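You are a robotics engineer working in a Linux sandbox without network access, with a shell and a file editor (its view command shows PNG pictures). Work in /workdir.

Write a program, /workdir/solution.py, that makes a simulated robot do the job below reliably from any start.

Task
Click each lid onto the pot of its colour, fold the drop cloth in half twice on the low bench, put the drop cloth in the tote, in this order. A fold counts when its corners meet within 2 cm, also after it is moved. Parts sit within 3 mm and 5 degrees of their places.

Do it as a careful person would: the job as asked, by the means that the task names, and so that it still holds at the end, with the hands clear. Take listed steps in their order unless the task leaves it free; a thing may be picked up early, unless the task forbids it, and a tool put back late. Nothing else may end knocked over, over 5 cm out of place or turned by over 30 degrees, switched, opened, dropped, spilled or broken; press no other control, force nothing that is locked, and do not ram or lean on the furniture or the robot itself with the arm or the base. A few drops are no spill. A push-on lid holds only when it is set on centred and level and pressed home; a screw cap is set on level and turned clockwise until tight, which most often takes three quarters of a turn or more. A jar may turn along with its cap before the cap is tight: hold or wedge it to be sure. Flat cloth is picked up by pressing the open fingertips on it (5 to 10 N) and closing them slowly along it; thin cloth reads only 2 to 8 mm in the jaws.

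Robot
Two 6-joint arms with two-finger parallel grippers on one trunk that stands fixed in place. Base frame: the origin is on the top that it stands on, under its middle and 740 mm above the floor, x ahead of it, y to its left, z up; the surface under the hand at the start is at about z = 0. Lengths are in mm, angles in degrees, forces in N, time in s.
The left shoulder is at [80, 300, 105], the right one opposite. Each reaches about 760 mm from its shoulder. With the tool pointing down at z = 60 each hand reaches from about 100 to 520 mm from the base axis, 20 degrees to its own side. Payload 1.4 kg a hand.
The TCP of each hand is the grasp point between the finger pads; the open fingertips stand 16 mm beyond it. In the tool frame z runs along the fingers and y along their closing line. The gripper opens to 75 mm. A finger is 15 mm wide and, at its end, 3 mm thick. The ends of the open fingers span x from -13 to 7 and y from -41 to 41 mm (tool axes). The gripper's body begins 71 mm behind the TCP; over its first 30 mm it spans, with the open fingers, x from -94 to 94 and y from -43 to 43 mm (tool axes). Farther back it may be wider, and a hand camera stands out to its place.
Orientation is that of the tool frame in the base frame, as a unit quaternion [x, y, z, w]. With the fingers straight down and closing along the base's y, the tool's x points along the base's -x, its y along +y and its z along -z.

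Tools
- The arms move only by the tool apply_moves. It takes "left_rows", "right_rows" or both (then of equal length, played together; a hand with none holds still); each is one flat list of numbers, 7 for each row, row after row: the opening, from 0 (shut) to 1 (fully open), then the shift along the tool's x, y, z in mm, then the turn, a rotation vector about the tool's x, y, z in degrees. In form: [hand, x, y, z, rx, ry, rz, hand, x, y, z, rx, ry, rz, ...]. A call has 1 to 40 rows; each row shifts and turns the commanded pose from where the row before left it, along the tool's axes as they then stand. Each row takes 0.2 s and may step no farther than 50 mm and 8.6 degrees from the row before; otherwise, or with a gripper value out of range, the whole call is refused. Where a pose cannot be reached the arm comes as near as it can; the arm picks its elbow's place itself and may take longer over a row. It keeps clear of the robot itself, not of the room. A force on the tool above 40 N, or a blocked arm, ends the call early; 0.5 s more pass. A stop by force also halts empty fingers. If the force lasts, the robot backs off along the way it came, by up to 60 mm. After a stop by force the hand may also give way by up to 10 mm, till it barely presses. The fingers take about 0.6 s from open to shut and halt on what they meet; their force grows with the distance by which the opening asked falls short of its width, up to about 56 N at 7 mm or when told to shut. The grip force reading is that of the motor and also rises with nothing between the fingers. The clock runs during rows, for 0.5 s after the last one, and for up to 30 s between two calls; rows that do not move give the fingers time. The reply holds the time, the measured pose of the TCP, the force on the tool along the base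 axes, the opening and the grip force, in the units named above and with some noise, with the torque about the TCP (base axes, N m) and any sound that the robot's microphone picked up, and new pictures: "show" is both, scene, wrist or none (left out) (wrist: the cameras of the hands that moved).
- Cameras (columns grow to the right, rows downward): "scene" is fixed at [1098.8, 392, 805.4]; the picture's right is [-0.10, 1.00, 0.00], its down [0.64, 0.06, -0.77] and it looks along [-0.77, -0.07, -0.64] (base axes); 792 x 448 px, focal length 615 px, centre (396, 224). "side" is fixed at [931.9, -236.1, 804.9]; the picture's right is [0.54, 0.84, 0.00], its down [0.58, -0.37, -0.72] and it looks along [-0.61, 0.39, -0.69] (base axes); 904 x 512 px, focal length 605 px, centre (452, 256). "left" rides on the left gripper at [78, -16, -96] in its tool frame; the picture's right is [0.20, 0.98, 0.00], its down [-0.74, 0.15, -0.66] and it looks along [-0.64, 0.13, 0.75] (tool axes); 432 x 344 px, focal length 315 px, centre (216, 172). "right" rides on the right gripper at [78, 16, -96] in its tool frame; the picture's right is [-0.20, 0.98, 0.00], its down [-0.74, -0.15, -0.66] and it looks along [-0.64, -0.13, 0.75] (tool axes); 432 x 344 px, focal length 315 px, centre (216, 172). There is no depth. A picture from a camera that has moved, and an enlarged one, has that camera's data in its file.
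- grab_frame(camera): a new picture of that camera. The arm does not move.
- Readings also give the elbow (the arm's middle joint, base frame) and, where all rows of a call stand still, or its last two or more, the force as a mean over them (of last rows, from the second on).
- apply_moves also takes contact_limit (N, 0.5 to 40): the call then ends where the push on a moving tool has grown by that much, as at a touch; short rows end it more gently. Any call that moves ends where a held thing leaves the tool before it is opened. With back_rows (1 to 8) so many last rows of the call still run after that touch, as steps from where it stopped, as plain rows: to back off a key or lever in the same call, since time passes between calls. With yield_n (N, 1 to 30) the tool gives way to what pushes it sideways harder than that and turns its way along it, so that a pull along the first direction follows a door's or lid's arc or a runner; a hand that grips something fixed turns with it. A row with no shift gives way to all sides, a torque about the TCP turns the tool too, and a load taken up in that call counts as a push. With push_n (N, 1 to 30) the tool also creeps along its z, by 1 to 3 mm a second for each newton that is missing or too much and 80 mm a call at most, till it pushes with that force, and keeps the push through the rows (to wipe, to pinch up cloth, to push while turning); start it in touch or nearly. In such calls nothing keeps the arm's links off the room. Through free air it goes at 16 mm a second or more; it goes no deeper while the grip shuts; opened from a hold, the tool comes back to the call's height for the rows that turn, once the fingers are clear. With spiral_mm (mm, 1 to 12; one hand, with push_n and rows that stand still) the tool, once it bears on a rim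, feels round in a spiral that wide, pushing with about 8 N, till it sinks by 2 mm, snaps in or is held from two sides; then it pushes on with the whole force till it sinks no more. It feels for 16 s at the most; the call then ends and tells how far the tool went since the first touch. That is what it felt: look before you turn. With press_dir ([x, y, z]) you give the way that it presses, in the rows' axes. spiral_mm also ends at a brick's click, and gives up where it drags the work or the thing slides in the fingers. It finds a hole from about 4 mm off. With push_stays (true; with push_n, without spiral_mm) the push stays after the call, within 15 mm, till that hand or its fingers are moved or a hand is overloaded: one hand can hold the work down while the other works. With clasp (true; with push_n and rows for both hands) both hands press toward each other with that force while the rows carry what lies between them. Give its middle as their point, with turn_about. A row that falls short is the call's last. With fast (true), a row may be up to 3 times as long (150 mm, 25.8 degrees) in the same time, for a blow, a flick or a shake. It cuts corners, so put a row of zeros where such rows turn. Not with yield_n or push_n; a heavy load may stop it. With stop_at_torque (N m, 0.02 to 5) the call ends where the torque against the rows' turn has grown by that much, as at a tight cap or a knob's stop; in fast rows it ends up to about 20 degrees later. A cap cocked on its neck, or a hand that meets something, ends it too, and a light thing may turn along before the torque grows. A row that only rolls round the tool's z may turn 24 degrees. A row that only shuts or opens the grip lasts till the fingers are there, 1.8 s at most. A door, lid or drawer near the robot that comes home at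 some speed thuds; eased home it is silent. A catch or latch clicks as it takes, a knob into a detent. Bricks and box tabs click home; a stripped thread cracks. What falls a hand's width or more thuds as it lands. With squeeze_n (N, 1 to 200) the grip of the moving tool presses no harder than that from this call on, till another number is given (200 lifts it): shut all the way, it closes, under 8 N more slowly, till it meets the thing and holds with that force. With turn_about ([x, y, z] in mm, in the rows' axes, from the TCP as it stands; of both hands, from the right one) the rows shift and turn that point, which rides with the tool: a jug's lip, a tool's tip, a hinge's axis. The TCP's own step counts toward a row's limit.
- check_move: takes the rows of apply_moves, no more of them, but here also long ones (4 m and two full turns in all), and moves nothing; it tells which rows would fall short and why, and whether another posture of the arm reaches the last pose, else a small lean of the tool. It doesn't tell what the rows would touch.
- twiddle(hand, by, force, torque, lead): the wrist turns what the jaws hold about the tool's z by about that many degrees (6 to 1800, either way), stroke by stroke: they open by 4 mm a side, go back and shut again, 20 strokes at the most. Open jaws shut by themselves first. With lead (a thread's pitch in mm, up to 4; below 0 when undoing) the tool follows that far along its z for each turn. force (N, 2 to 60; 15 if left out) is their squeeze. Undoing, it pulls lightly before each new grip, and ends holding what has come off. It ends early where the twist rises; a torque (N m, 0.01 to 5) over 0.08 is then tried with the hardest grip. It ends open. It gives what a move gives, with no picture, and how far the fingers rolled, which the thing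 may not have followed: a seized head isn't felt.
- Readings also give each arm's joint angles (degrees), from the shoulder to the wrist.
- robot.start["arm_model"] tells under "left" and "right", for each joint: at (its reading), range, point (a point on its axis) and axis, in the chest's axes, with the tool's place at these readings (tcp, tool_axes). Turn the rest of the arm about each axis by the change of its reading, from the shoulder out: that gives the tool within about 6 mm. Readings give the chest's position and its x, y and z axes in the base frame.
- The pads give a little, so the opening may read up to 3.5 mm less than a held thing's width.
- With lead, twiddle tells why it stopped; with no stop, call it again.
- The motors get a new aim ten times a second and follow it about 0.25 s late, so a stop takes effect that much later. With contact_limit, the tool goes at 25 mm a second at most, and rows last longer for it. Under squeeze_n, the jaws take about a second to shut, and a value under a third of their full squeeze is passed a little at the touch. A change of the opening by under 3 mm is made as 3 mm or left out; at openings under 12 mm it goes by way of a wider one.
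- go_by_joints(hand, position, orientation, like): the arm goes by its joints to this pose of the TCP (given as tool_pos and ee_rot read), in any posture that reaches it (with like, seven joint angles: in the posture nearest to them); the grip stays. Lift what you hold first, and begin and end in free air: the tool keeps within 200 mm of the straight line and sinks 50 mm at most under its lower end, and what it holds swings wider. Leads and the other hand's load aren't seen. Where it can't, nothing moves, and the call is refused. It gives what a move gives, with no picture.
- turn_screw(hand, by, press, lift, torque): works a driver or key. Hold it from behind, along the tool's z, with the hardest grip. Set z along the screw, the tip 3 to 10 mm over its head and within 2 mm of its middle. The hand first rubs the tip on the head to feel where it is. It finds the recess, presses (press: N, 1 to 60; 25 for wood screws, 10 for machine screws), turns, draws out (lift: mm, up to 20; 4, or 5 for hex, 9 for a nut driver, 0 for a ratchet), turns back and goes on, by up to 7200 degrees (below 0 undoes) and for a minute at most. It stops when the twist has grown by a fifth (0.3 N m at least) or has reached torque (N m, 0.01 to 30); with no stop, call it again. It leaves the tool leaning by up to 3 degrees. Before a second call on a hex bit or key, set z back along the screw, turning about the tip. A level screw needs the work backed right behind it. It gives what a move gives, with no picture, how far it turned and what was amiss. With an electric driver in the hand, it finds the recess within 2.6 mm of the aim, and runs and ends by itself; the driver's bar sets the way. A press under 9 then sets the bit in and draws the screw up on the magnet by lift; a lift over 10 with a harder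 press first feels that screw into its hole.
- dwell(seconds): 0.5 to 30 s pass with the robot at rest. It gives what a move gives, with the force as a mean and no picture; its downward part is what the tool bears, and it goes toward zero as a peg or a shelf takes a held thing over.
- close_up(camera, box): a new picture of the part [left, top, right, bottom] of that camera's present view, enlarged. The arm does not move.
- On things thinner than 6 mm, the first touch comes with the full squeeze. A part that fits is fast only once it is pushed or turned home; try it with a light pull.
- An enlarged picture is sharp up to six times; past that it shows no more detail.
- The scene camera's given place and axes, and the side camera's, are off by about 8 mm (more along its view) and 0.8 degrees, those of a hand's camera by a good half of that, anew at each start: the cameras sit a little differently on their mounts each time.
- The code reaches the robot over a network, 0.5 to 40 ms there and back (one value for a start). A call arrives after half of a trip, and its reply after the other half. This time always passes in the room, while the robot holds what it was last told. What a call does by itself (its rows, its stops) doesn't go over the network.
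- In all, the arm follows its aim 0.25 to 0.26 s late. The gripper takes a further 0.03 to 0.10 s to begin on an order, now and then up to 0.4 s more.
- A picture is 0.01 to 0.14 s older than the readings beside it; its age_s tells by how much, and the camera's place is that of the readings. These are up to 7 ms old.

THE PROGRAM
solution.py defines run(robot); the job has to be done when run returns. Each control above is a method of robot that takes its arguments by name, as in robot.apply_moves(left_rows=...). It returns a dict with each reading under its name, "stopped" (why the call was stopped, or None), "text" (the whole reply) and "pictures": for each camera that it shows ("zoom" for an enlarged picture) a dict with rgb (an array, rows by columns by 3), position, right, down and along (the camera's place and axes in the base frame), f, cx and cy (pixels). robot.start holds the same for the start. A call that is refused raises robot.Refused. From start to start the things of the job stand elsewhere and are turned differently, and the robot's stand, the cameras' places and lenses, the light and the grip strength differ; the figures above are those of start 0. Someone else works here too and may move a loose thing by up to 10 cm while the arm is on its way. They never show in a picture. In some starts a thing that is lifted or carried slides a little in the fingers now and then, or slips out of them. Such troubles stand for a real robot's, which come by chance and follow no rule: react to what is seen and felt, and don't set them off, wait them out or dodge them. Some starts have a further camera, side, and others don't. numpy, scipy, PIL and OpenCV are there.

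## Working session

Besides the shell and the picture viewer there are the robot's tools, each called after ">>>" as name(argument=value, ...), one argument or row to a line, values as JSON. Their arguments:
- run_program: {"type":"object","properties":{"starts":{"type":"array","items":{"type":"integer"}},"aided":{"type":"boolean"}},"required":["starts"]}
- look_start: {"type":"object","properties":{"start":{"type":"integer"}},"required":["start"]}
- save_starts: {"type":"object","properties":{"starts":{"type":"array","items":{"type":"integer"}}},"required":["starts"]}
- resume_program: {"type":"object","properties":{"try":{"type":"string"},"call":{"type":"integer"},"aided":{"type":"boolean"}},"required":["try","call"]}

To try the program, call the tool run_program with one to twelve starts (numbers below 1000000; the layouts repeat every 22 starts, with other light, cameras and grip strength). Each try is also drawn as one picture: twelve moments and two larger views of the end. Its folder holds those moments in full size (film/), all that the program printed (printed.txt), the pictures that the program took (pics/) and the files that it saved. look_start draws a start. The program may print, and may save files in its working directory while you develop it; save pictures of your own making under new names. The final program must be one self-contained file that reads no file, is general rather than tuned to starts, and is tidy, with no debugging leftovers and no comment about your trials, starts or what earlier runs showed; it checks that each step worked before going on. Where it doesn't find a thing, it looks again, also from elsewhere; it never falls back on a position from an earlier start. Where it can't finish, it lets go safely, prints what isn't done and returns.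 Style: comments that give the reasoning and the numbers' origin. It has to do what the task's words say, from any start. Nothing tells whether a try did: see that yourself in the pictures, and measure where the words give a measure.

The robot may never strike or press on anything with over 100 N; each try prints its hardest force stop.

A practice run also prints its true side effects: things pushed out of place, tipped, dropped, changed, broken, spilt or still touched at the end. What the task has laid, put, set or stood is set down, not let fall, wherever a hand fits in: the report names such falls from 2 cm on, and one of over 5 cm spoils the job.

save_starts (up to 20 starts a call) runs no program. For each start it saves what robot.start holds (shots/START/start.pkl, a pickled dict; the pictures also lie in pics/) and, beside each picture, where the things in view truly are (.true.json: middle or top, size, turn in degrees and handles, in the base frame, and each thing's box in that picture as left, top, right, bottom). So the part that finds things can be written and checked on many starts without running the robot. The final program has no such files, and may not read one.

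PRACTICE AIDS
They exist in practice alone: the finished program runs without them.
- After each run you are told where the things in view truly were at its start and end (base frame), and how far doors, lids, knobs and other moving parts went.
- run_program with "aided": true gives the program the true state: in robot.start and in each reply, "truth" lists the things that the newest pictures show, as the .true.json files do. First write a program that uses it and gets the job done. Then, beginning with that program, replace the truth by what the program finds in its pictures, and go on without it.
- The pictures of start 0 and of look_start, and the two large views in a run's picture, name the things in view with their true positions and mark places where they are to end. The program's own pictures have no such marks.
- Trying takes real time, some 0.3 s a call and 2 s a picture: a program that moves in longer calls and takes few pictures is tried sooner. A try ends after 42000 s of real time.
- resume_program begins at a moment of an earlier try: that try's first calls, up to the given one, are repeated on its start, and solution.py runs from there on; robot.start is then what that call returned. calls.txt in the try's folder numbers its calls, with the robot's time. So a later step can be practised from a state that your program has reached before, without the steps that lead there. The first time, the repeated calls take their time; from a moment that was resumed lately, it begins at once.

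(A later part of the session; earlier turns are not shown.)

```bash
cd /workdir && cat src/i_fold.py exp/_x.py exp/util.py dev/devtools.py build.py mk.sh; ls dev exp runs | head -150
```

```text
# ----------------------------------------------------------------------------
# Folding: the cloth hangs by one edge, its lower half is dragged onto the bench,
# and the hands come back over it to the lower edge.
# ----------------------------------------------------------------------------

class Folder(Spreader):
    # A frame's origin is the far hand's corner of the open edge; the fold lies ahead.

    def inward(self, arm, frame):
        """The bisector of the open edge's corner on this arm's side."""
        return frame.yaw + (1 if arm is self.far else -1) * frame.side * np.pi / 4

    def plan_fold(self, width, length, next_pinches, yaws=(0, 0)):
        """next_pinches: (arm, ahead, across, bisector) of what follows the fold."""
        ends = {self.far: 0, self.near: width}

        def lying(f):
            return sum(shortfall(self.room(f(ahead, across)), 50, 5)
                       for ahead in (-10, length / 4, length / 2) for across in (0, width)) / 8

        def holding(f):
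            return sum(self.strain_aloft(arm, f(ahead, across, up)) for arm, across in ends.items()
                       for ahead, up in ((-30, length), (0.63 * length, 0.43 * length)))

        def taking(f):
            cost = sum(self.strain_at_bench(arm, f(ahead, across), self.inward(arm, f) + yaw)[0]
                       for (arm, across), yaw in zip(ends.items(), yaws) for ahead in (-10, 30)) / 2
            for arm, ahead, across, inward in next_pinches:
                cost += self.strain_at_bench(arm, f(ahead, across), f.yaw + f.side * inward * DEG,
                                             45, True)[0] / 2
            return cost

        return cheapest(self.frames(np.arange(-50, 51, 10)), lying, holding, taking)

    def carry_edge(self, frame, width, span, stops, **options):
        """Takes the held edge through these places (ahead, up)."""
        ways = {arm: [frame(ahead, (width + side * span) / 2, up) for ahead, up in stops]
                for arm, side in ((self.far, -1), (self.near, 1))}
        self.carry(ways, **options)

    def lay_lower_half(self, frame, width, span, hang, wishes=None):
        self.carry_edge(frame, width, span, [(-30, hang + 25)], wishes=wishes, speed=180, rest=4)
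        self.carry_edge(frame, width, span, [(0.3 * hang, 0.77 * hang), (0.64 * hang, 0.44 * hang)],
                        speed=130)

    def take_lower_edge(self, frame, span):
        """Lays the cloth down, and takes it anew by the corners that hung free."""
        self.lay_lower_half(frame, SHORT, span, LONG - 11)
        keep(self, self.fixed_shots()[-1], 'laid')
        self.carry_edge(frame, SHORT, span - 30, [(270, 130), (240, 55)])
        self.let_go(self.arms)
        for arm, across in ((self.far, 0), (self.near, SHORT)):
            places = [frame(0, across), frame(50, across + 0.1 * (SHORT - 2 * across))]
            if not self.take_corner(arm, places, self.inward(arm, frame), 32,
                                    lambda c: norm(c.place - places[0]) < 130, 17, spread=30):
                raise Trouble("the cloth's lower edge does not lie flat")

    def find_lower_corners(self, frame, width, span, hemmed):
        """The hands creep back over the lower edge till their cameras have its corners."""
        found = {}
        for ahead in (25, 0, -25):
            self.carry_edge(frame, width, span, [(ahead, 45)], speed=80)
            for arm, across in ((self.far, 0), (self.near, width)):
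                chart = self.chart(self.hand_shot(arm), frame(ahead - 10, across), 90, 0.75)
                corners = chart.corners(frame(0, across), 65, self.inward(arm, frame), 24 * DEG)
                note('lower', arm.name, frame(0, across), corners)
                corners = [c for c in corners if c.flat or c.square and arm not in hemmed]
                if corners:
                    found[arm] = min(corners, key=lambda c: c.place @ along(c.inward))
            if len(found) == 2:
                return found
        raise Trouble("the cloth's lower edge does not lie flat")

    def fold(self, frame, width, length, hemmed):
        span = width - sum(abs(arm.hold.inset[0]) for arm in self.arms) * 0.707 - 3
        hang = length - 11
        wishes = {arm: self.plan_touch(arm, frame(10, across), self.inward(arm, frame) + arm.hold.yaw, alone=True)
                  for arm, across in ((self.far, 10), (self.near, width - 10))}
        self.lay_lower_half(frame, width, span, hang, wishes)
        keep(self, self.fixed_shots()[-1], 'half')
        self.carry_edge(frame, width, span, [(0.5 * hang, 0.47 * hang), (0.32 * hang, 0.37 * hang),
                                             (0.16 * hang, 0.21 * hang)], speed=130)
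        lower = self.find_lower_corners(frame, width, span, hemmed)
        tips = {arm: c.place + turn(2, c.inward) @ arm.hold.inset + 4 * UP for arm, c in lower.items()}
        self.carry({arm: [tip + 16 * UP, tip + 5 * UP] for arm, tip in tips.items()}, speed=50, rest=1)
        for arm, tip in tips.items():
            self.settle(arm, tip, 2, 3)
            note('placed', arm.name, arm.tip - tip, 'yaw off', wrap(yaw_of(arm.pose[1]) - lower[arm].inward - arm.hold.yaw) / DEG)
        self.let_go(self.arms)
        return lower
def V(*a): return np.array(a,float)
def truth_corners(m): return np.array([t for t in m.robot.truth if t['name']=='drop cloth'][0]['own_corners'])
def see(m,text):
    for s in m.fixed_shots()[-1:]: keep(m,s,text)
    t=[t for t in m.robot.truth if t['name']=='drop cloth']
    if not t: note('##',text,'not in view');return
    c=np.array(t[0]['own_corners'])
    note('##',text,'t=%.0f'%m.reply['clock'],c.astype(int).tolist(),'sides',norm(c-np.roll(c,-1,0)),'open',t[0]['lies_open'],[(a.name,int(norm(c-a.tip).argmin()),int(norm(c-a.tip).min()),a.opening,a.squeeze) for a in m.arms if a.hold])
def main(robot):
    m=Folder(robot);m.survey();save(m);far,near=m.far,m.near
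    for k in range(3):
        try:
            m.put_down()
            span=m.take_short_edge();save(m,'short')
            f=m.plan_fold(SHORT,LONG,[(near,0,0,45),(far,LONG/2,0,135)]);m.f=f
            m.take_lower_edge(f,span-10);see(m,'edge');save(m,'edge')
            break
        except Trouble as t: note('TROUBLE',t);see(m,'trouble')
def V(*a): return np.array(a,float)
def truth_corners(m): return np.array([t for t in m.robot.truth if t['name']=='drop cloth'][0]['own_corners'])
def see(m,text):
    if not m.robot.truth: return note('##',text,'t=%.0f'%m.reply['clock'])
    for s in m.fixed_shots()[-1:]: keep(m,s,text)
    t=[t for t in m.robot.truth if t['name']=='drop cloth']
    if not t: note('##',text,'not in view');return
    c=np.array(t[0]['own_corners'])
    note('##',text,'t=%.0f'%m.reply['clock'],c.astype(int).tolist(),'sides',norm(c-np.roll(c,-1,0)),'open',t[0]['lies_open'],[(a.name,int(norm(c-a.tip).argmin()),int(norm(c-a.tip).min()),a.opening,a.squeeze) for a in m.arms if a.hold])
import pickle, time, traceback, sys, os
np.set_printoptions(precision=1, suppress=True, linewidth=170)
_take = Mover.take
def take(self, reply):
    _take(self, reply)
    extra = [l for l in reply['text'].split('\n') if not any(l.startswith(a) for a in ('clock', 'stops so far', 'left_', 'right_', 'chest', 'left joints', 'right joints', 'pics/', 'picture', 'Picture'))]
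    if (extra or reply['stopped']) and not os.environ.get('QUIET'): note('   !', reply['clock'], reply['stopped'], [e[:150] for e in extra])
Mover.take = take
def slim(r):
    return dict(r, pictures={c: dict(p, rgb=int(p['rgb'].sum(dtype=np.int64))) for c, p in r.get('pictures', {}).items()})
class Recorder:
    def __init__(s, robot):
        s._r = robot; s.start = robot.start; s.Refused = robot.Refused; s.n = 0
        s._f = open('replies.pkl', 'wb'); pickle.dump(('start', {}, slim(robot.start)), s._f); s.truth = robot.start.get('truth')
    def __getattr__(s, name):
        def call(**k):
            r = getattr(s._r, name)(**k); s.n += 1; CALLS[0] = s.n
            pickle.dump((name, k, slim(r)), s._f); s._f.flush()
            if r.get('truth'): s.truth = r['truth']
            return r
        return call
def run(robot):
    main(robot if type(robot).__name__ == 'Replay' else Recorder(robot))
LOG = []
def note(*a):
    line = ' '.join('%.2f' % x if isinstance(x, float) else str(x) for x in a)
    if os.environ.get('QUIET'): return
    if os.path.basename(os.getcwd()) == 'dev': print(line)
    else: open('notes.txt', 'a').write('%d: %s\n' % (CALLS[0], line))
CALLS = [0]
class _P(pickle.Pickler):
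    def persistent_id(s, o):
        if isinstance(o, type) and globals().get(o.__name__) is o and o.__module__ == _P.__module__: return o.__name__
        if isinstance(o, Recorder): return 'robot'
def save(m, name='state'):
    m.sightings = []
    for s in [*m.wide.values(), *m.mounts.values()]: s.__dict__.pop('scores', None); s.__dict__.pop('tints', None)
    _P(open(name + '.pkl', 'wb')).dump(m.__dict__); print('saved', name, 'after own call', CALLS[0])
def load(robot, run, kind, name='state'):
    import glob
    class U(pickle.Unpickler):
        def persistent_load(s, n): return robot if n == 'robot' else globals()[n]
    d = U(open(glob.glob('/workdir/runs/%s*/%s.pkl' % (run, name))[0], 'rb')).load()
    m = kind.__new__(kind); m.__dict__.update(d); return m
def cloth(m, text=''):
    t = [t for t in m.robot.truth if t['name'] == 'drop cloth']
    if not t: print(text, 'cloth not in view'); return None
    c = np.array(t[0]['own_corners']); print(text, 't=%.0f' % m.reply['clock'], c.astype(int).tolist(), 'sides', norm(c - np.roll(c, -1, 0)), 'open', t[0]['lies_open'], 'top', t[0]['top_z']); return c
def peek(m, text='', box=None):
    n = 'side' if 'side' in m.wide else 'scene'
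    m.robot.grab_frame(camera=n); return cloth(m, text)
def keep(m, shot, tag=''):
    if os.path.basename(os.getcwd()) == 'dev' or not m.robot.truth: return
    t = [t for t in m.robot.truth if t['name'] == 'drop cloth']
    d = dict(rgb=shot.rgb, place=shot.place, axes=shot.axes, f=shot.f, centre=shot.centre, hidden=np.packbits(shot.hidden > 0), hand=isinstance(shot, HandShot), tag=tag, call=CALLS[0],
             corners=np.array(t[0]['own_corners']) if t else None, middle=t[0]['centre'] if t else None)
    pickle.dump(d, open('kept.pkl', 'ab'))
import sys,glob,re
src=''.join(open(f).read() for f in sorted(glob.glob('/workdir/src/[a-y]_*.py')))
open('/workdir/dev/lib.py','w').write(src+'\ndef note(*a): print(*a)\ndef keep(*a): pass\ndef see(*a): pass\n')
if len(sys.argv)>1:
    open('/workdir/solution.py','w').write(src+'\n\n'+open('/workdir/dev/devtools.py').read()+'\n\n'+open(sys.argv[1]).read())
else:
    src+=open(glob.glob('/workdir/src/z_*.py')[0]).read()
    open('/workdir/solution.py','w').write(re.sub(r'(?m)^ *(note|keep|see)\(.*\n','',src))
cd /workdir; cat exp/util.py - > exp/_x.py; python3 build.py exp/_x.py
dev:
__pycache__
an1.py
an10.py
an11.py
an2.py
an3.py
an4.py
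an5.py
an6.py
an7.py
an8.py
an9.py
at.py
cam.py
crop.py
cs.pkl
cs.py
d1.py
dbg.py
devtools.py
gr.py
kept.py
kin.py
ks.py
land.py
lib.py
nt.sh
pics.py
pinches.py
pk.py
pl.py
pl2.py
pnp.pkl
pots0.py
replay.py
rob.py
t1.py
tr.py
v1.py
v2.py
v3.py
v4.py
v5.py
v6.py

exp:
_x.py
c0.py
c1.py
e1.py
e2.py
e3.py
e4.py
sol020.py
util.py

runs:
003_start0
004_start2
005_start8
006_start18
006_start6
006_start9
007_start14
008_start14
009_start1
009_start6
010_start1
011_start0
011_start14
012_start0
012_start14
013_start14
014_start0
014_start14
014_start7
015_start14
016_start0
016_start14
017_start0
017_start14
018_start0
019_start0
020_start0
020_start14
020_start7
021_start14
021_start16
021_start21
021_start7
022_start0
023_start0
023_start14
024_start14
025_start14
026_start14
027_start14
028_start14
029_start0
030_start0
031_start0
032_start0
033_start0
034_start0
035_start1
035_start11
035_start15
035_start16
035_start17
035_start18
035_start20
035_start26
035_start31
035_start33
035_start4
035_start5
036_start0
036_start1
036_start15
036_start17
036_start19
036_start26
036_start33
036_start5
037_start19
038_start0
038_start1
038_start15
038_start17
038_start19
038_start26
038_start33
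038_start5
039_start0
039_start1
039_start15
039_start17
039_start19
039_start26
039_start33
039_start5
040_start0
040_start1
040_start15
040_start17
040_start19
040_start26
040_start33
040_start5
```

```bash
cd /workdir && cat dev/nt.sh dev/ks.py dev/at.py dev/pk.py dev/pl.py sub.py; sh dev/nt.sh 041 '##|TROUBLE|pinch' 150 | sed -E 's/\[\[.*\]\] sides//' | head -120
```

```text
# nt.sh RUN regex
for d in /workdir/runs/$1*; do echo "== ${d##*/}"; grep -E "$2" $d/notes.txt | cut -c1-${3:-230}; done
"""ks.py RUN regex cols [width]: kept shots whose 'name tag H|F' matches; fixed ones cropped round the cloth"""
from kept import *
import re
cols=int(sys.argv[3]);W=int(sys.argv[4]) if len(sys.argv)>4 else 1700//cols
ims=[]
for s in shots(sys.argv[1]):
    t='%s %s %s'%(s.name,s.tag,'H' if s.hand else 'F')
    if not re.search(sys.argv[2],t): continue
    im=s.rgb
    if not s.hand and s.corners is not None:
        P=np.vstack([s.corners,[s.middle]]);u=s.pixel(P);c=(u.min(0)+u.max(0))/2;h=max(np.ptp(u[:,0])/2,np.ptp(u[:,1])/2/.8)+90/s.mm_per_pixel(P.mean(0));k=W/2/h
        im=cv2.warpAffine(im,np.array([[k,0,W/2-k*c[0]],[0,k,W*.4-k*c[1]]]),(W,int(W*.8)),flags=cv2.INTER_CUBIC)
    else: im=cv2.resize(im,(W,int(W*im.shape[0]/im.shape[1])),interpolation=cv2.INTER_AREA)[:int(W*.8)].copy()
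    ims.append(label(im,t[4:-2]))
print(len(ims));sheet(ims,cols,'/workdir/view/a.png')
"""at.py RUN regex cols [first]: the hand shots at the notes that match, with the true corners"""
from kept import *
import re
seen=set();ims=[];cols=int(sys.argv[3]);W=1900//cols
S=shots(sys.argv[1])
for f in sorted(glob.glob('/workdir/runs/'+sys.argv[1]+'*/notes.txt')):
    run=f.split('/')[-2].replace('_start','/');L=open(f).read().split('\n');last=-9
    for i,l in enumerate(L):
        if not re.search(sys.argv[2],run+' '+l): continue
        call=int(l.split(':')[0]);skip=len(sys.argv)>4 and call-last<4;last=call
        ss=[s for s in S if s.name==run+':%d'%call and s.hand]
        if skip or not ss or (run,call) in seen: continue
        seen.add((run,call))
        s=ss[-1];im=s.rgb.copy()
        if s.corners is not None:
            for k,c in enumerate(s.corners):
                if (c-s.place)@s.axes[2]>20:
                    u=s.pixel(c).astype(int);cv2.circle(im,tuple(map(int,u)),4,(255,0,0),1);cv2.putText(im,str(k),(int(u[0])+4,int(u[1])),0,.5,(255,0,0),1)
        im=cv2.resize(im,(W,int(W*im.shape[0]/im.shape[1])),interpolation=cv2.INTER_AREA)
        ims.append(label(im,s.name[4:]))
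print(len(ims));sheet(ims,cols,'/workdir/view/a.png')
"""pk.py cols width file... : sheet of run pictures 'RUN/START/NNN'"""
import sys,glob
from cam import *
cols=int(sys.argv[1]);W=int(sys.argv[2]);ims=[]
for a in sys.argv[3:]:
    r,s,ns=a.split('/')
    for n in ns.split(','):
        f=glob.glob('/workdir/runs/%s_start%s/pics/%03d_*.png'%(r,s,int(n)))[0]
        im=cv2.imread(f)[:,:,::-1];k=W/im.shape[1];im=cv2.resize(im,None,fx=k,fy=k,interpolation=cv2.INTER_AREA if k<1 else cv2.INTER_CUBIC)
        cv2.putText(im,s+':'+f.split('/')[-1][:-4],(4,14),0,.45,(255,0,255),1);ims.append(im)
sheet(ims,cols,'/workdir/view/a.png')
# planners on saved states
import sys,pickle,glob,time,numpy as np
import lib
np.set_printoptions(precision=0,suppress=True,linewidth=170)
def state(pat,kind,name='state'):
    class U(pickle.Unpickler):
        def persistent_load(s,n): return None if n=='robot' else getattr(lib,n)
    d=U(open(glob.glob('/workdir/runs/%s/%s.pkl'%(pat,name))[0],'rb')).load()
    m=kind.__new__(kind);m.__dict__.update(d);m.__dict__.setdefault('lid_side',np.array([0,-1.,0]));m.things=m.bodies
    return m
if __name__=='__main__':
  for st in (1,5,11,15,16,18,31):
    m=state('035_start%d'%st,lib.Spreader);print(st,m.board_pose[0],m.middle,m.near.name);t=time.time()
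    for f in (lambda:m.plan_tail(m.near,m.far,530),lambda:m.plan_tail(m.far,m.near,560),m.plan_flaps):
        try: f()
        except lib.Trouble as e: print(e)
    print(time.time()-t)
def sub(path,old,new,count=1):
    path='/workdir/src/'+path if '/' not in path else path
    s=open(path).read(); assert old in s,(path,old); open(path,'w').write(s.replace(old,new,count))
def between(path,start,end,new):
    path='/workdir/src/'+path if '/' not in path else path
    s=open(path).read(); a=s.index(start); b=s.index(end,a) if end else len(s); open(path,'w').write(s[:a]+new+s[b:])
== 041_start0
70: pinch left Corner([322.3 188.3] in -2 angle 90 straight 0.00 hems [0. 0.]) yaw 11.32 lean 10.00
77: ## end t=122  [110.  121.6 225.3 233.8] open 0.16 [('left', 2, 30, 3.3, 55.7)]
87: pinch right Corner([155.2  92.8] in 63 angle 90 straight 0.00 hems [0. 0.]) yaw 76.12 lean 15.00
94: ## tail 455 t=151  [ 55.4 314.1 246.6 210.1] open 0.23 [('left', 2, 31, 3.3, 56
103: ## diag 413 t=166  [ 60.6 357.2 194.2 396.2] open 0.17 [('left', 2, 33, 
121: TROUBLE no corner of the cloth lies flat
123: ## trouble t=187  [ 37.2 315.2 139.  294.1] open 0.31 [('left', 2, 32, 3.0, 55.
150: pinch left Corner([528. 459.] in -92 angle 90 straight 0.00 hems [0. 0.]) yaw 54.99 lean 25.00
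158: TROUBLE the fingers missed the cloth
160: ## trouble t=242  [ 38.9 291.9  22.6 298.4] open 0.31 []
186: pinch left Corner([562.7 101.2] in 156 angle 90 straight 0.00 hems [0. 0.]) yaw -25.14 lean 15.00
195: TROUBLE the fingers missed the cloth
197: ## trouble t=297  [ 38.  291.9  22.6 298.2] open 0.31 []
== 041_start1
51: TROUBLE the cloth lies out of reach
53: ## trouble t=107  [113.9 111.5 184.  191.6] open 0.15 []
56: TROUBLE the cloth lies out of reach
58: ## trouble t=109  [113.9 111.5 184.  191.6] open 0.15 []
61: TROUBLE the cloth lies out of reach
63: ## trouble t=112  [113.9 111.5 184.  191.6] open 0.15 []
== 041_start15
76: pinch left Corner([334.  152.1] in 15 angle 90 straight 0.00 hems [0. 0.]) yaw 18.51 lean 10.00
83: ## end t=143  [109.8 116.7 148.4 206.8] open 0.15 [('left', 2, 11, 3.3, 12.2)]
93: TROUBLE the cloth is not where it was
95: ## trouble t=163  [ 71.2 337.9 204.4 154.8] open 0.22 [('left', 2, 24, 3.1, 11
128: pinch left Corner([186.4 117.5] in 35 angle 90 straight 0.00 hems [0. 0.]) yaw 33.71 lean 10.00
135: ## end t=229  [ 67.5 271.4  97.  159.2] open 0.24 [('left', 1, 49, 5.1, 31.5)]
145: pinch right Corner([311.5 152.3] in 110 angle 92 straight 1.00 hems [9.2 7.9]) yaw -249.88 lean 25.00
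154: ## tail 372 t=260  [ 48.4 231.1  79.  288.2] open 0.27 [('left', 1, 56, 4.2
166: ## diag 398 t=280  [ 58.  323.1 291.5 329.5] open 0.27 [('left', 1, 48, 4
187: TROUBLE no corner of the cloth lies flat
189: ## trouble t=307  [ 62.9 154.3 279.2 323.5] open 0.31 [('right', 3, 19, 2.0,
191: TROUBLE the cloth was not carried through: out of reach
193: ## trouble t=310  [ 62.9 155.3 178.8 248.4] open 0.28 [('right', 3, 20, 2.0
== 041_start17
82: pinch left Corner([287.5 132.4] in 69 angle 90 straight 0.00 hems [0. 0.]) yaw 54.16 lean 10.00
89: ## end t=170  [136.7 147.6 162.7 250.2] open 0.14 [('left', 2, 16, 3.0, 60.1)]
97: pinch right Corner([282.5 130.8] in 82 angle 90 straight 0.00 hems [0. 0.]) yaw 73.28 lean 15.00
105: ## tail 487 t=202  [ 70.  329.5 214.2 269.5] open 0.17 [('left', 2, 14, 3.0,
115: ## diag 467 t=218  [268.5 374.5 202.2 419.7] open 0.21 [('left', 2, 13, 
130: pinch right Corner([295.5 102.6] in 14 angle 97 straight 0.93 hems [6.3 8.7]) yaw 13.04 lean 15.00
145: ## long 399 t=264  [303.8 362.2 198.6 383.6] open 0.15 [('left', 2, 13, 
160: pinch left Corner([282.6 191. ] in -23 angle 93 straight 1.00 hems [7.4 7.8]) yaw -23.49 lean 20.00
173: ## short 305 t=314  [278.2 457.  340.8 423.6] open 0.17 [('left', 0, 15,
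189: TROUBLE the cloth's lower edge does not lie flat
191: ## trouble t=341  [325.6 146.9 340.8 281.1] open 0.61 []
212: pinch left Corner([371.9 436.2] in -75 angle 90 straight 1.00 hems [6.4 8.1]) yaw -75.80 lean 10.00
219: ## end t=387  [325.1 151.4 333.9 273.6] open 0.59 [('left', 3, 18, 2.2, 60.2)]
229: pinch right Corner([295.6  47.1] in 57 angle 78 straight 0.93 hems [ 3.2 11.6]) yaw 53.68 lean 10.00
236: ## tail 582 t=418  [277.9 322.1 289.6 335.1] open 0.23 [('left', 3, 17, 1.9, 
248: ## diag 584 t=437  [277.2 446.9 282.5 430.8] open 0.32 [('left', 3, 19, 
263: pinch left Corner([224.7 126.1] in -3 angle 98 straight 1.00 hems [6.9 8.3]) yaw -1.94 lean 10.00
276: ## short 268 t=480  [249.1 455.9 218.8 401.9] open 0.13 [('left', 0, 29,
289: TROUBLE the cloth's lower edge does not lie flat
291: ## trouble t=504  [237.7 143.3 198.8 116.8] open 0.50 []
321: pinch left Corner([382.5  61.8] in 44 angle 90 straight 0.00 hems [0. 0.]) yaw 45.78 lean 10.00
328: ## end t=561  [227.7 150.8 200.2 120.8] open 0.49 [('left', 1, 15, 3.3, 59.7)]
338: pinch right Corner([205.5  88.8] in 20 angle 90 straight 0.00 hems [0. 0.]) yaw 34.89 lean 10.00
346: ## tail 454 t=595  [222.4 358.5  77.3 172.4] open 0.23 [('left', 1, 13, 3.3
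356: ## diag 436 t=612  [243.4 408.9  83.5 365.7] open 0.23 [('left', 1, 16,
374: TROUBLE no corner of the cloth lies flat
376: ## trouble t=634  [235.2 360.3  76.7 293.9] open 0.36 [('left', 1, 9, 3.3, 59.
== 041_start19
74: pinch left Corner([312.  296.7] in -82 angle 90 straight 0.00 hems [0. 0.]) yaw -83.45 lean 10.00
81: ## end t=147  [ 79.7 102.2 117.2 157.8] open 0.14 [('left', 0, 33, 10.0, 40.9)]
91: pinch right Corner([290.5  -4.4] in 49 angle 90 straight 0.00 hems [0. 0.]) yaw 48.97 lean 10.00
98: ## tail 423 t=176  [196.2 253.4 183.3 229.7] open 0.21 [('left', 0, 18, 10.0, 4
109: ## diag 425 t=194  [299.3 382.5 249.  275.1] open 0.17 [('left', 0, 19,
127: TROUBLE no corner of the cloth lies flat
129: ## trouble t=217  [249.3 238.8  89.1 266.4] open 0.33 [('left', 0, 23, 10.0, 40
147: pinch left Corner([340.5 146.8] in -12 angle 92 straight 1.00 hems [11.   9.8]) yaw -11.97 lean 10.00
154: ## end t=257  [117.3 233.3  87.7 193.3] open 0.32 [('left', 1, 20, 2.2, 46.8)]
162: pinch right Corner([294.6  52. ] in 18 angle 91 straight 1.00 hems [10.2 11.2]) yaw 17.48 lean 10.00
171: ## tail 533 t=288  [286.  369.7 115.4 189.9] open 0.22 [('left', 1, 16, 2.2,
184: ## diag 583 t=309  [277.5 433.7 274.6 467. ] open 0.35 [('left', 1, 16, 
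199: pinch left Corner([238.1 109.8] in -13 angle 93 straight 0.89 hems [8.2 9.9]) yaw -13.42 lean 15.00
212: ## short 271 t=355  [ 86.  394.  232.5 452.2] open 0.09 [('left', 2, 17,
225: pinch right Corner([238.7  49.4] in 17 angle 90 straight 1.00 hems [10.3  9. ]) yaw 17.67 lean 10.00
237: pinch left Corner([402.9 347.1] in -71 angle 89 straight 1.00 hems [ 9.8 11.2]) yaw -71.44 lean 10.00
244: ## edge t=407  [336.3 150.2 237.5 199.3] open 0.47 [('left', 1, 15, 2.2, 59.0)
== 041_start26
65: pinch left Corner([386.7  41.4] in 9 angle 78 straight 1.00 hems [7.9 5.6]) yaw 8.48 lean 10.00
72: ## end t=134  [115.6 143.7 179.6 175.3] open 0.16 [('left', 2, 20, 1.6, 58.8)]
82: pinch right Corner([216.7 -18.2] in 38 angle 83 straight 0.93 hems [ 8.5 11.7]) yaw 42.12 lean 10.00
90: ## tail 582 t=166  [245.5 373.  317.3 315.8] open 0.19 [('left', 2, 21, 1.2,
102: ## diag 586 t=184  [271.8 430.2 295.3 448. ] open 0.37 [('left', 2, 20,
117: pinch left Corner([312.2 128.5] in 4 angle 93 straight 1.00 hems [8.2 9. ]) yaw 5.06 lean 25.00
128: TROUBLE the cloth was not carried through: stopped in row 4 (left hand): the held thing left the tool; the commanded pose is now the measured one
130: ## trouble t=226  [302.  252.2 127.6 474. ] open 0.10 [('left', 0, 252, 0.0,
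165: pinch left Corner([ 167.6 -114.2] in 91 angle 90 straight 0.00 hems [0. 0.]) yaw -82.07 lean 10.00
173: ## end t=303  [ 28.2 155.8 151.6  79. ] open 0.16 [('left', 0, 83, 0.8, 46.2)]
189: pinch right Corner([173.5 102. ] in 58 angle 90 straight 0.00 hems [0. 0.]) yaw 49.59 lean 10.00
199: ## tail 314 t=353  [ 92.2 165.3  77.2  77.9] open 0.20 [('left', 1, 134, 0.8,
209: ## diag 313 t=370  [ 70.9 312.5 215.5 237.9] open 0.23 [('left', 1, 220,
227: TROUBLE no corner of the cloth lies flat
229: ## trouble t=395  [ 70.1 230.7  89.1 222.1] open 0.23 [('left', 1, 139, 0.4, 43
264: TROUBLE the cloth is not where it was
266: ## trouble t=445  [ 71.9 232.1  89.1 225.5] open 0.24 []
== 041_start33
78: pinch left Corner([331.7 183.8] in -49 angle 90 straight 0.00 hems [0. 0.]) yaw -2.53 lean 10.00
85: ## end t=146  [115.4  56.6 142.7 181. ] open 0.16 [('left', 2, 11, 2.3, 58.9)]
95: pinch right Corner([285.  160.5] in 65 angle 90 straight 0.00 hems [0. 0.]) yaw 64.55 lean 25.00
103: ## tail 372 t=178  [ 96.7 294.9 208.  142.1] open 0.12 [('left', 2, 14, 2.3
120: ## diag 488 t=205  [310.3 338.2 196.5 347.9] open 0.25 [('left', 2, 11, 
138: TROUBLE no corner of the cloth lies flat
140: ## trouble t=227  [176.2 304.4 159.2 256. ] open 0.30 [('left', 2, 14, 2.3, 
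164: pinch left Corner([294.5 132.9] in 2 angle 90 straight 1.00 hems [ 9.8 12.8]) yaw 2.02 lean 10.00
171: ## end t=276  [170.  308.7 162.1 254.4] open 0.32 [('left', 1, 16, 2.3, 52.8)]
181: pinch right Corner([255.8 132. ] in 68 angle 90 straight 0.00 hems [0. 0.]) yaw 65.29 lean 15.00
189: ## tail 473 t=307  [282.7 355.8 139.5 203. ] open 0.17 [('left', 1, 14, 2.0
197: ## diag 402 t=321  [294.1 383.4 252.4 314.9] open 0.16 [('left', 1, 14, 
215: TROUBLE no corner of the cloth lies flat
217: ## trouble t=343  [174.7 260.5 222.8 374.1] open 0.48 [('left', 1, 16, 2.0, 5
233: TROUBLE no clear way for the left arm
235: ## trouble t=374  [137.9 292.6 222.8 374.7] open 0.50 []
== 041_start5
79: pinch right Corner([ 364.2 -134.2] in -64 angle 90 straight 0.00 hems [0. 0.]) yaw -64.50 lean 10.00
86: ## end t=162  [102.9 100.2 154.9 190.5] open 0.13 [('right', 0, 31, 6.3, 8.
96: pinch left Corner([357.8  71.2] in -82 angle 90 straight 0.00 hems [0. 0.]) yaw -78.47 lean 10.00
```

View /workdir/start0/pics/000_side.png

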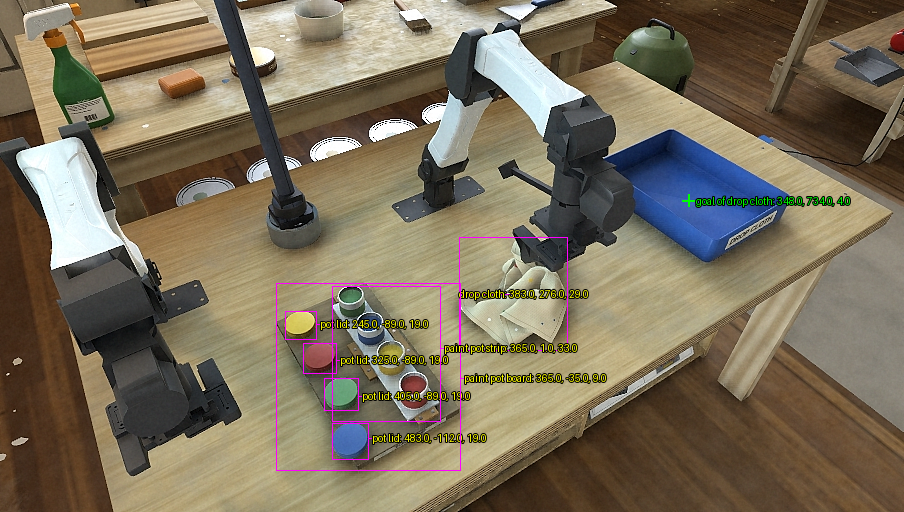

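```bash
cd /workdir/dev && python3 ks.py 04 ' (short|laid)[ 0-9]* F' 4 440; cat kept.py
```

```text
6
import sys,glob,pickle,numpy as np,cv2
sys.path.insert(0,'/workdir/dev')
import lib
from cam import sheet
np.set_printoptions(precision=1,suppress=True,linewidth=170)
def shots(pat):
    out=[]
    for f in sorted(glob.glob('/workdir/runs/'+pat+'*/kept.pkl')):
        h=open(f,'rb')
        while True:
            try: d=pickle.load(h)
            except EOFError: break
            s=lib.Shot.__new__(lib.Shot);s.__dict__.update(d);s.size=np.array(s.rgb.shape[1::-1])
            s.hidden=np.unpackbits(d['hidden'])[:s.size.prod()].reshape(s.rgb.shape[:2]);s.name=f.split('/')[-2].replace('_start','/')+':%d'%s.call
            out.append(s)
    return out
def label(im,t): cv2.putText(im,t,(3,12),0,.42,(255,0,255),1);return im
```

View /workdir/view/a.png

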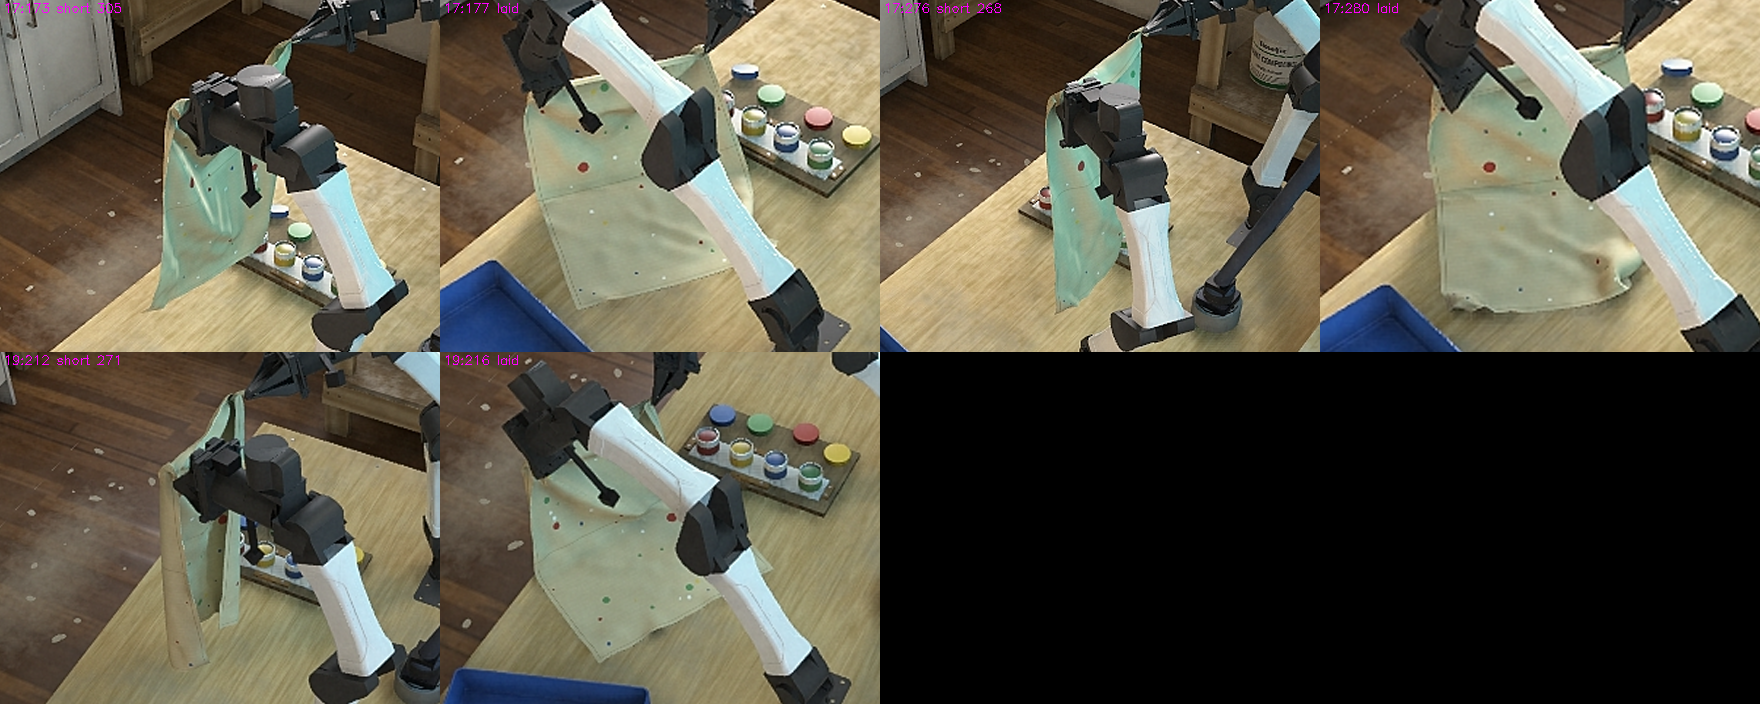

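```bash
cd /workdir/dev && grep -E '^(17[3-9]|18[0-9]|27[6-9]|28[0-9]):' ../runs/041_start17/notes.txt | cut -c1-260 | grep -v '^.*!' ; python3 at.py 041_start17 ' (18[0-9]|28[0-9]): (corners|close)' 4
```

```text
173: ## short 305 t=314 [[348, 270, 527], [339, -7, 551], [427, -28, 103], [458, 311, 120]] sides [278.2 457.  340.8 423.6] open 0.17 [('left', 0, 15, 1.9, 46.4), ('right', 1, 20, 1.9, 60.4)]
173: frame [170.  154.8   0. ] -30.00 cost 9.25
173: carry {'right': array([152.7, 184.9, 494. ]), 'left': array([300.3, 440.6, 494. ])} gap 65.46 clear [47, 132]
174: carry {'right': array([438.6,  19.8, 206.4]), 'left': array([586.3, 275.5, 206.4])} gap 70.02 clear [49, 114]
177: carry {'right': array([394. ,  62.9,  55. ]), 'left': array([526.7, 292.6,  55. ])} gap 112.89 clear [64, 95]
179: carry {'left': array([526.8, 289.7, 110. ]), 'right': array([393.8,  59.2, 110. ])} gap 125.03 clear [91, 53]
183: corners right [170.  154.8   0. ] [Corner([215.2 133.9] in 50 angle 77 straight 0.79 hems [4.3 3.4])]
186: close [Corner([212.9 133.8] in 45 angle 69 straight 0.82 hems [8.  3.8])]
189: corners right [229.8 158.4   0. ] [Corner([213.  133.3] in 51 angle 81 straight 0.86 hems [3.4 3.9])]
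189: TROUBLE the cloth's lower edge does not lie flat
276: ## short 268 t=480 [[221, 227, 517], [223, -20, 549], [273, 80, 107], [195, 284, 120]] sides [249.1 455.9 218.8 401.9] open 0.13 [('left', 0, 29, 2.2, 60.3), ('right', 1, 21, 1.9, 60.2)]
276: frame [170.  154.8   0. ] -30.00 cost 9.25
276: carry {'right': array([162. , 200.9, 494. ]), 'left': array([291.1, 424.5, 494. ])} gap 59.48 clear [32, 74]
277: carry {'right': array([447.9,  35.9, 206.4]), 'left': array([577. , 259.5, 206.4])} gap 61.10 clear [58, 113]
280: carry {'right': array([403.3,  78.9,  55. ]), 'left': array([517.4, 276.5,  55. ])} gap 70.35 clear [71, 97]
282: carry {'left': array([521.6, 277.6, 110. ]), 'right': array([400.4,  72. , 110. ])} gap 75.54 clear [98, 51]
286: corners right [170.  154.8   0. ] []
289: corners right [229.8 158.4   0. ] [Corner([337.1 145.8] in -17 angle 90 straight 0.00 hems [-4.3 -0.5]), Corner([317.9 181.7] in -4 angle 113 straight 0.39 hems [-7.3 -0.6])]
289: TROUBLE the cloth's lower edge does not lie flat
5
```

View /workdir/view/a.png

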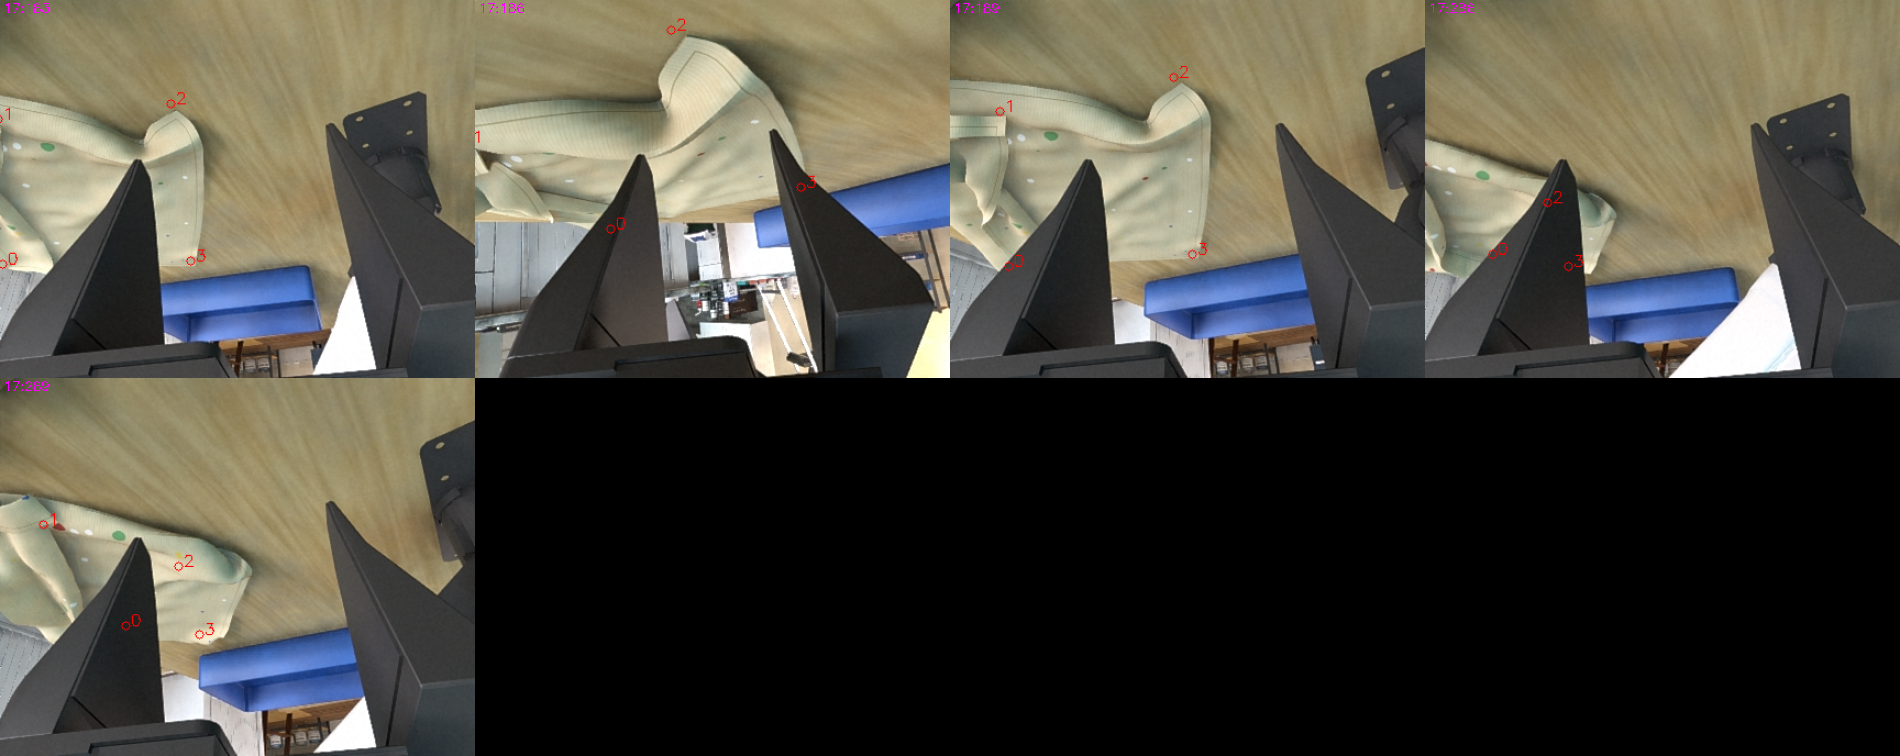

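```bash
cd /workdir/dev && cat > d2.py <<'EOF'
from pl import *
m=state('041_start1',lib.Folder);D=lib.DEG
for a in m.arms: print(a.name,a.q/D,a.tip)
print(m.board,m.middle,m.tote.place)
arm=m.left
field=lib.square_round(m.middle,300,60,0);pts=field[m.room(field)>0]
for things in (m.things,m.things+[lib.Layer(100)],[lib.Clutter]):
  m.things=things
  yaws,postures=lib.grid(np.arange(0,121,15)*arm.side,np.arange(3))
  q=np.c_[yaws,np.array([[-32,12,-10],[-12,-8,-10],[15,-20,-10]])[postures],0*yaws,0*yaws]*D
  fr=m.is_free(arm,q);print(fr.astype(int),m.clearance(arm,arm.q),m.gap_between(arm,arm.q))
  for g in q[fr][:8]:
    p=lib.joint_line(arm.q,g);print(g/D,m.route(arm,g) is not None,m.clearance(arm,p).min().round(),m.gap_between(arm,p).min().round())
EOF
python3 d2.py; sed -n 1,12p ../runs/041_start1/notes.txt | cut -c1-300; tail -20 ../runs/041_start1/calls.txt | cut -c1-150
```

```text
left [-65.  42. -42. -53.  -3.  97.] [ 262. -307.  228.]
right [-75. -33.  13. -10.  -0.   0.] [  97. -468.  217.]
[ 463. -491.    0.] [ 475. -115.    0.] [488. 261.   0.]
[0 0 0 0 0 0 0 0 0 0 0 0 0 0 0 0 0 0 0 0 0 0 0 0 0 0 0] 68.9026459212545 49.948941187303575
[0 0 0 0 0 0 0 0 0 0 0 0 0 0 0 0 0 0 0 0 0 0 0 0 0 0 0] 68.9026459212545 49.948941187303575
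[0 0 0 0 0 0 0 0 0 0 0 0 0 0 0 0 0 0 0 0 0 0 0 0 0 0 0] 68.9026459212545 49.948941187303575
51: TROUBLE the cloth lies out of reach
53: ## trouble t=107 [[358, -126, 1], [416, -224, 1], [367, -324, 6], [522, -225, 1]] sides [113.9 111.5 184.  191.6] open 0.15 []
56: TROUBLE the cloth lies out of reach
58: ## trouble t=109 [[358, -126, 1], [416, -224, 1], [367, -324, 6], [522, -225, 1]] sides [113.9 111.5 184.  191.6] open 0.15 []
61: TROUBLE the cloth lies out of reach
63: ## trouble t=112 [[358, -126, 1], [416, -224, 1], [367, -324, 6], [522, -225, 1]] sides [113.9 111.5 184.  191.6] open 0.15 []
44 92.9 s apply_moves
45 93.7 s apply_moves
46 96.7 s apply_moves
47 97.5 s apply_moves
48 105.9 s apply_moves
49 105.9 s close_up
50 106.0 s close_up
51 107.1 s apply_moves
52 108.0 s grab_frame
53 108.1 s grab_frame
54 108.1 s close_up
55 108.2 s close_up
56 109.3 s apply_moves
57 110.4 s grab_frame
58 110.4 s grab_frame
59 110.5 s close_up
60 110.5 s close_up
61 111.7 s apply_moves
62 112.7 s grab_frame
63 112.8 s grab_frame
```

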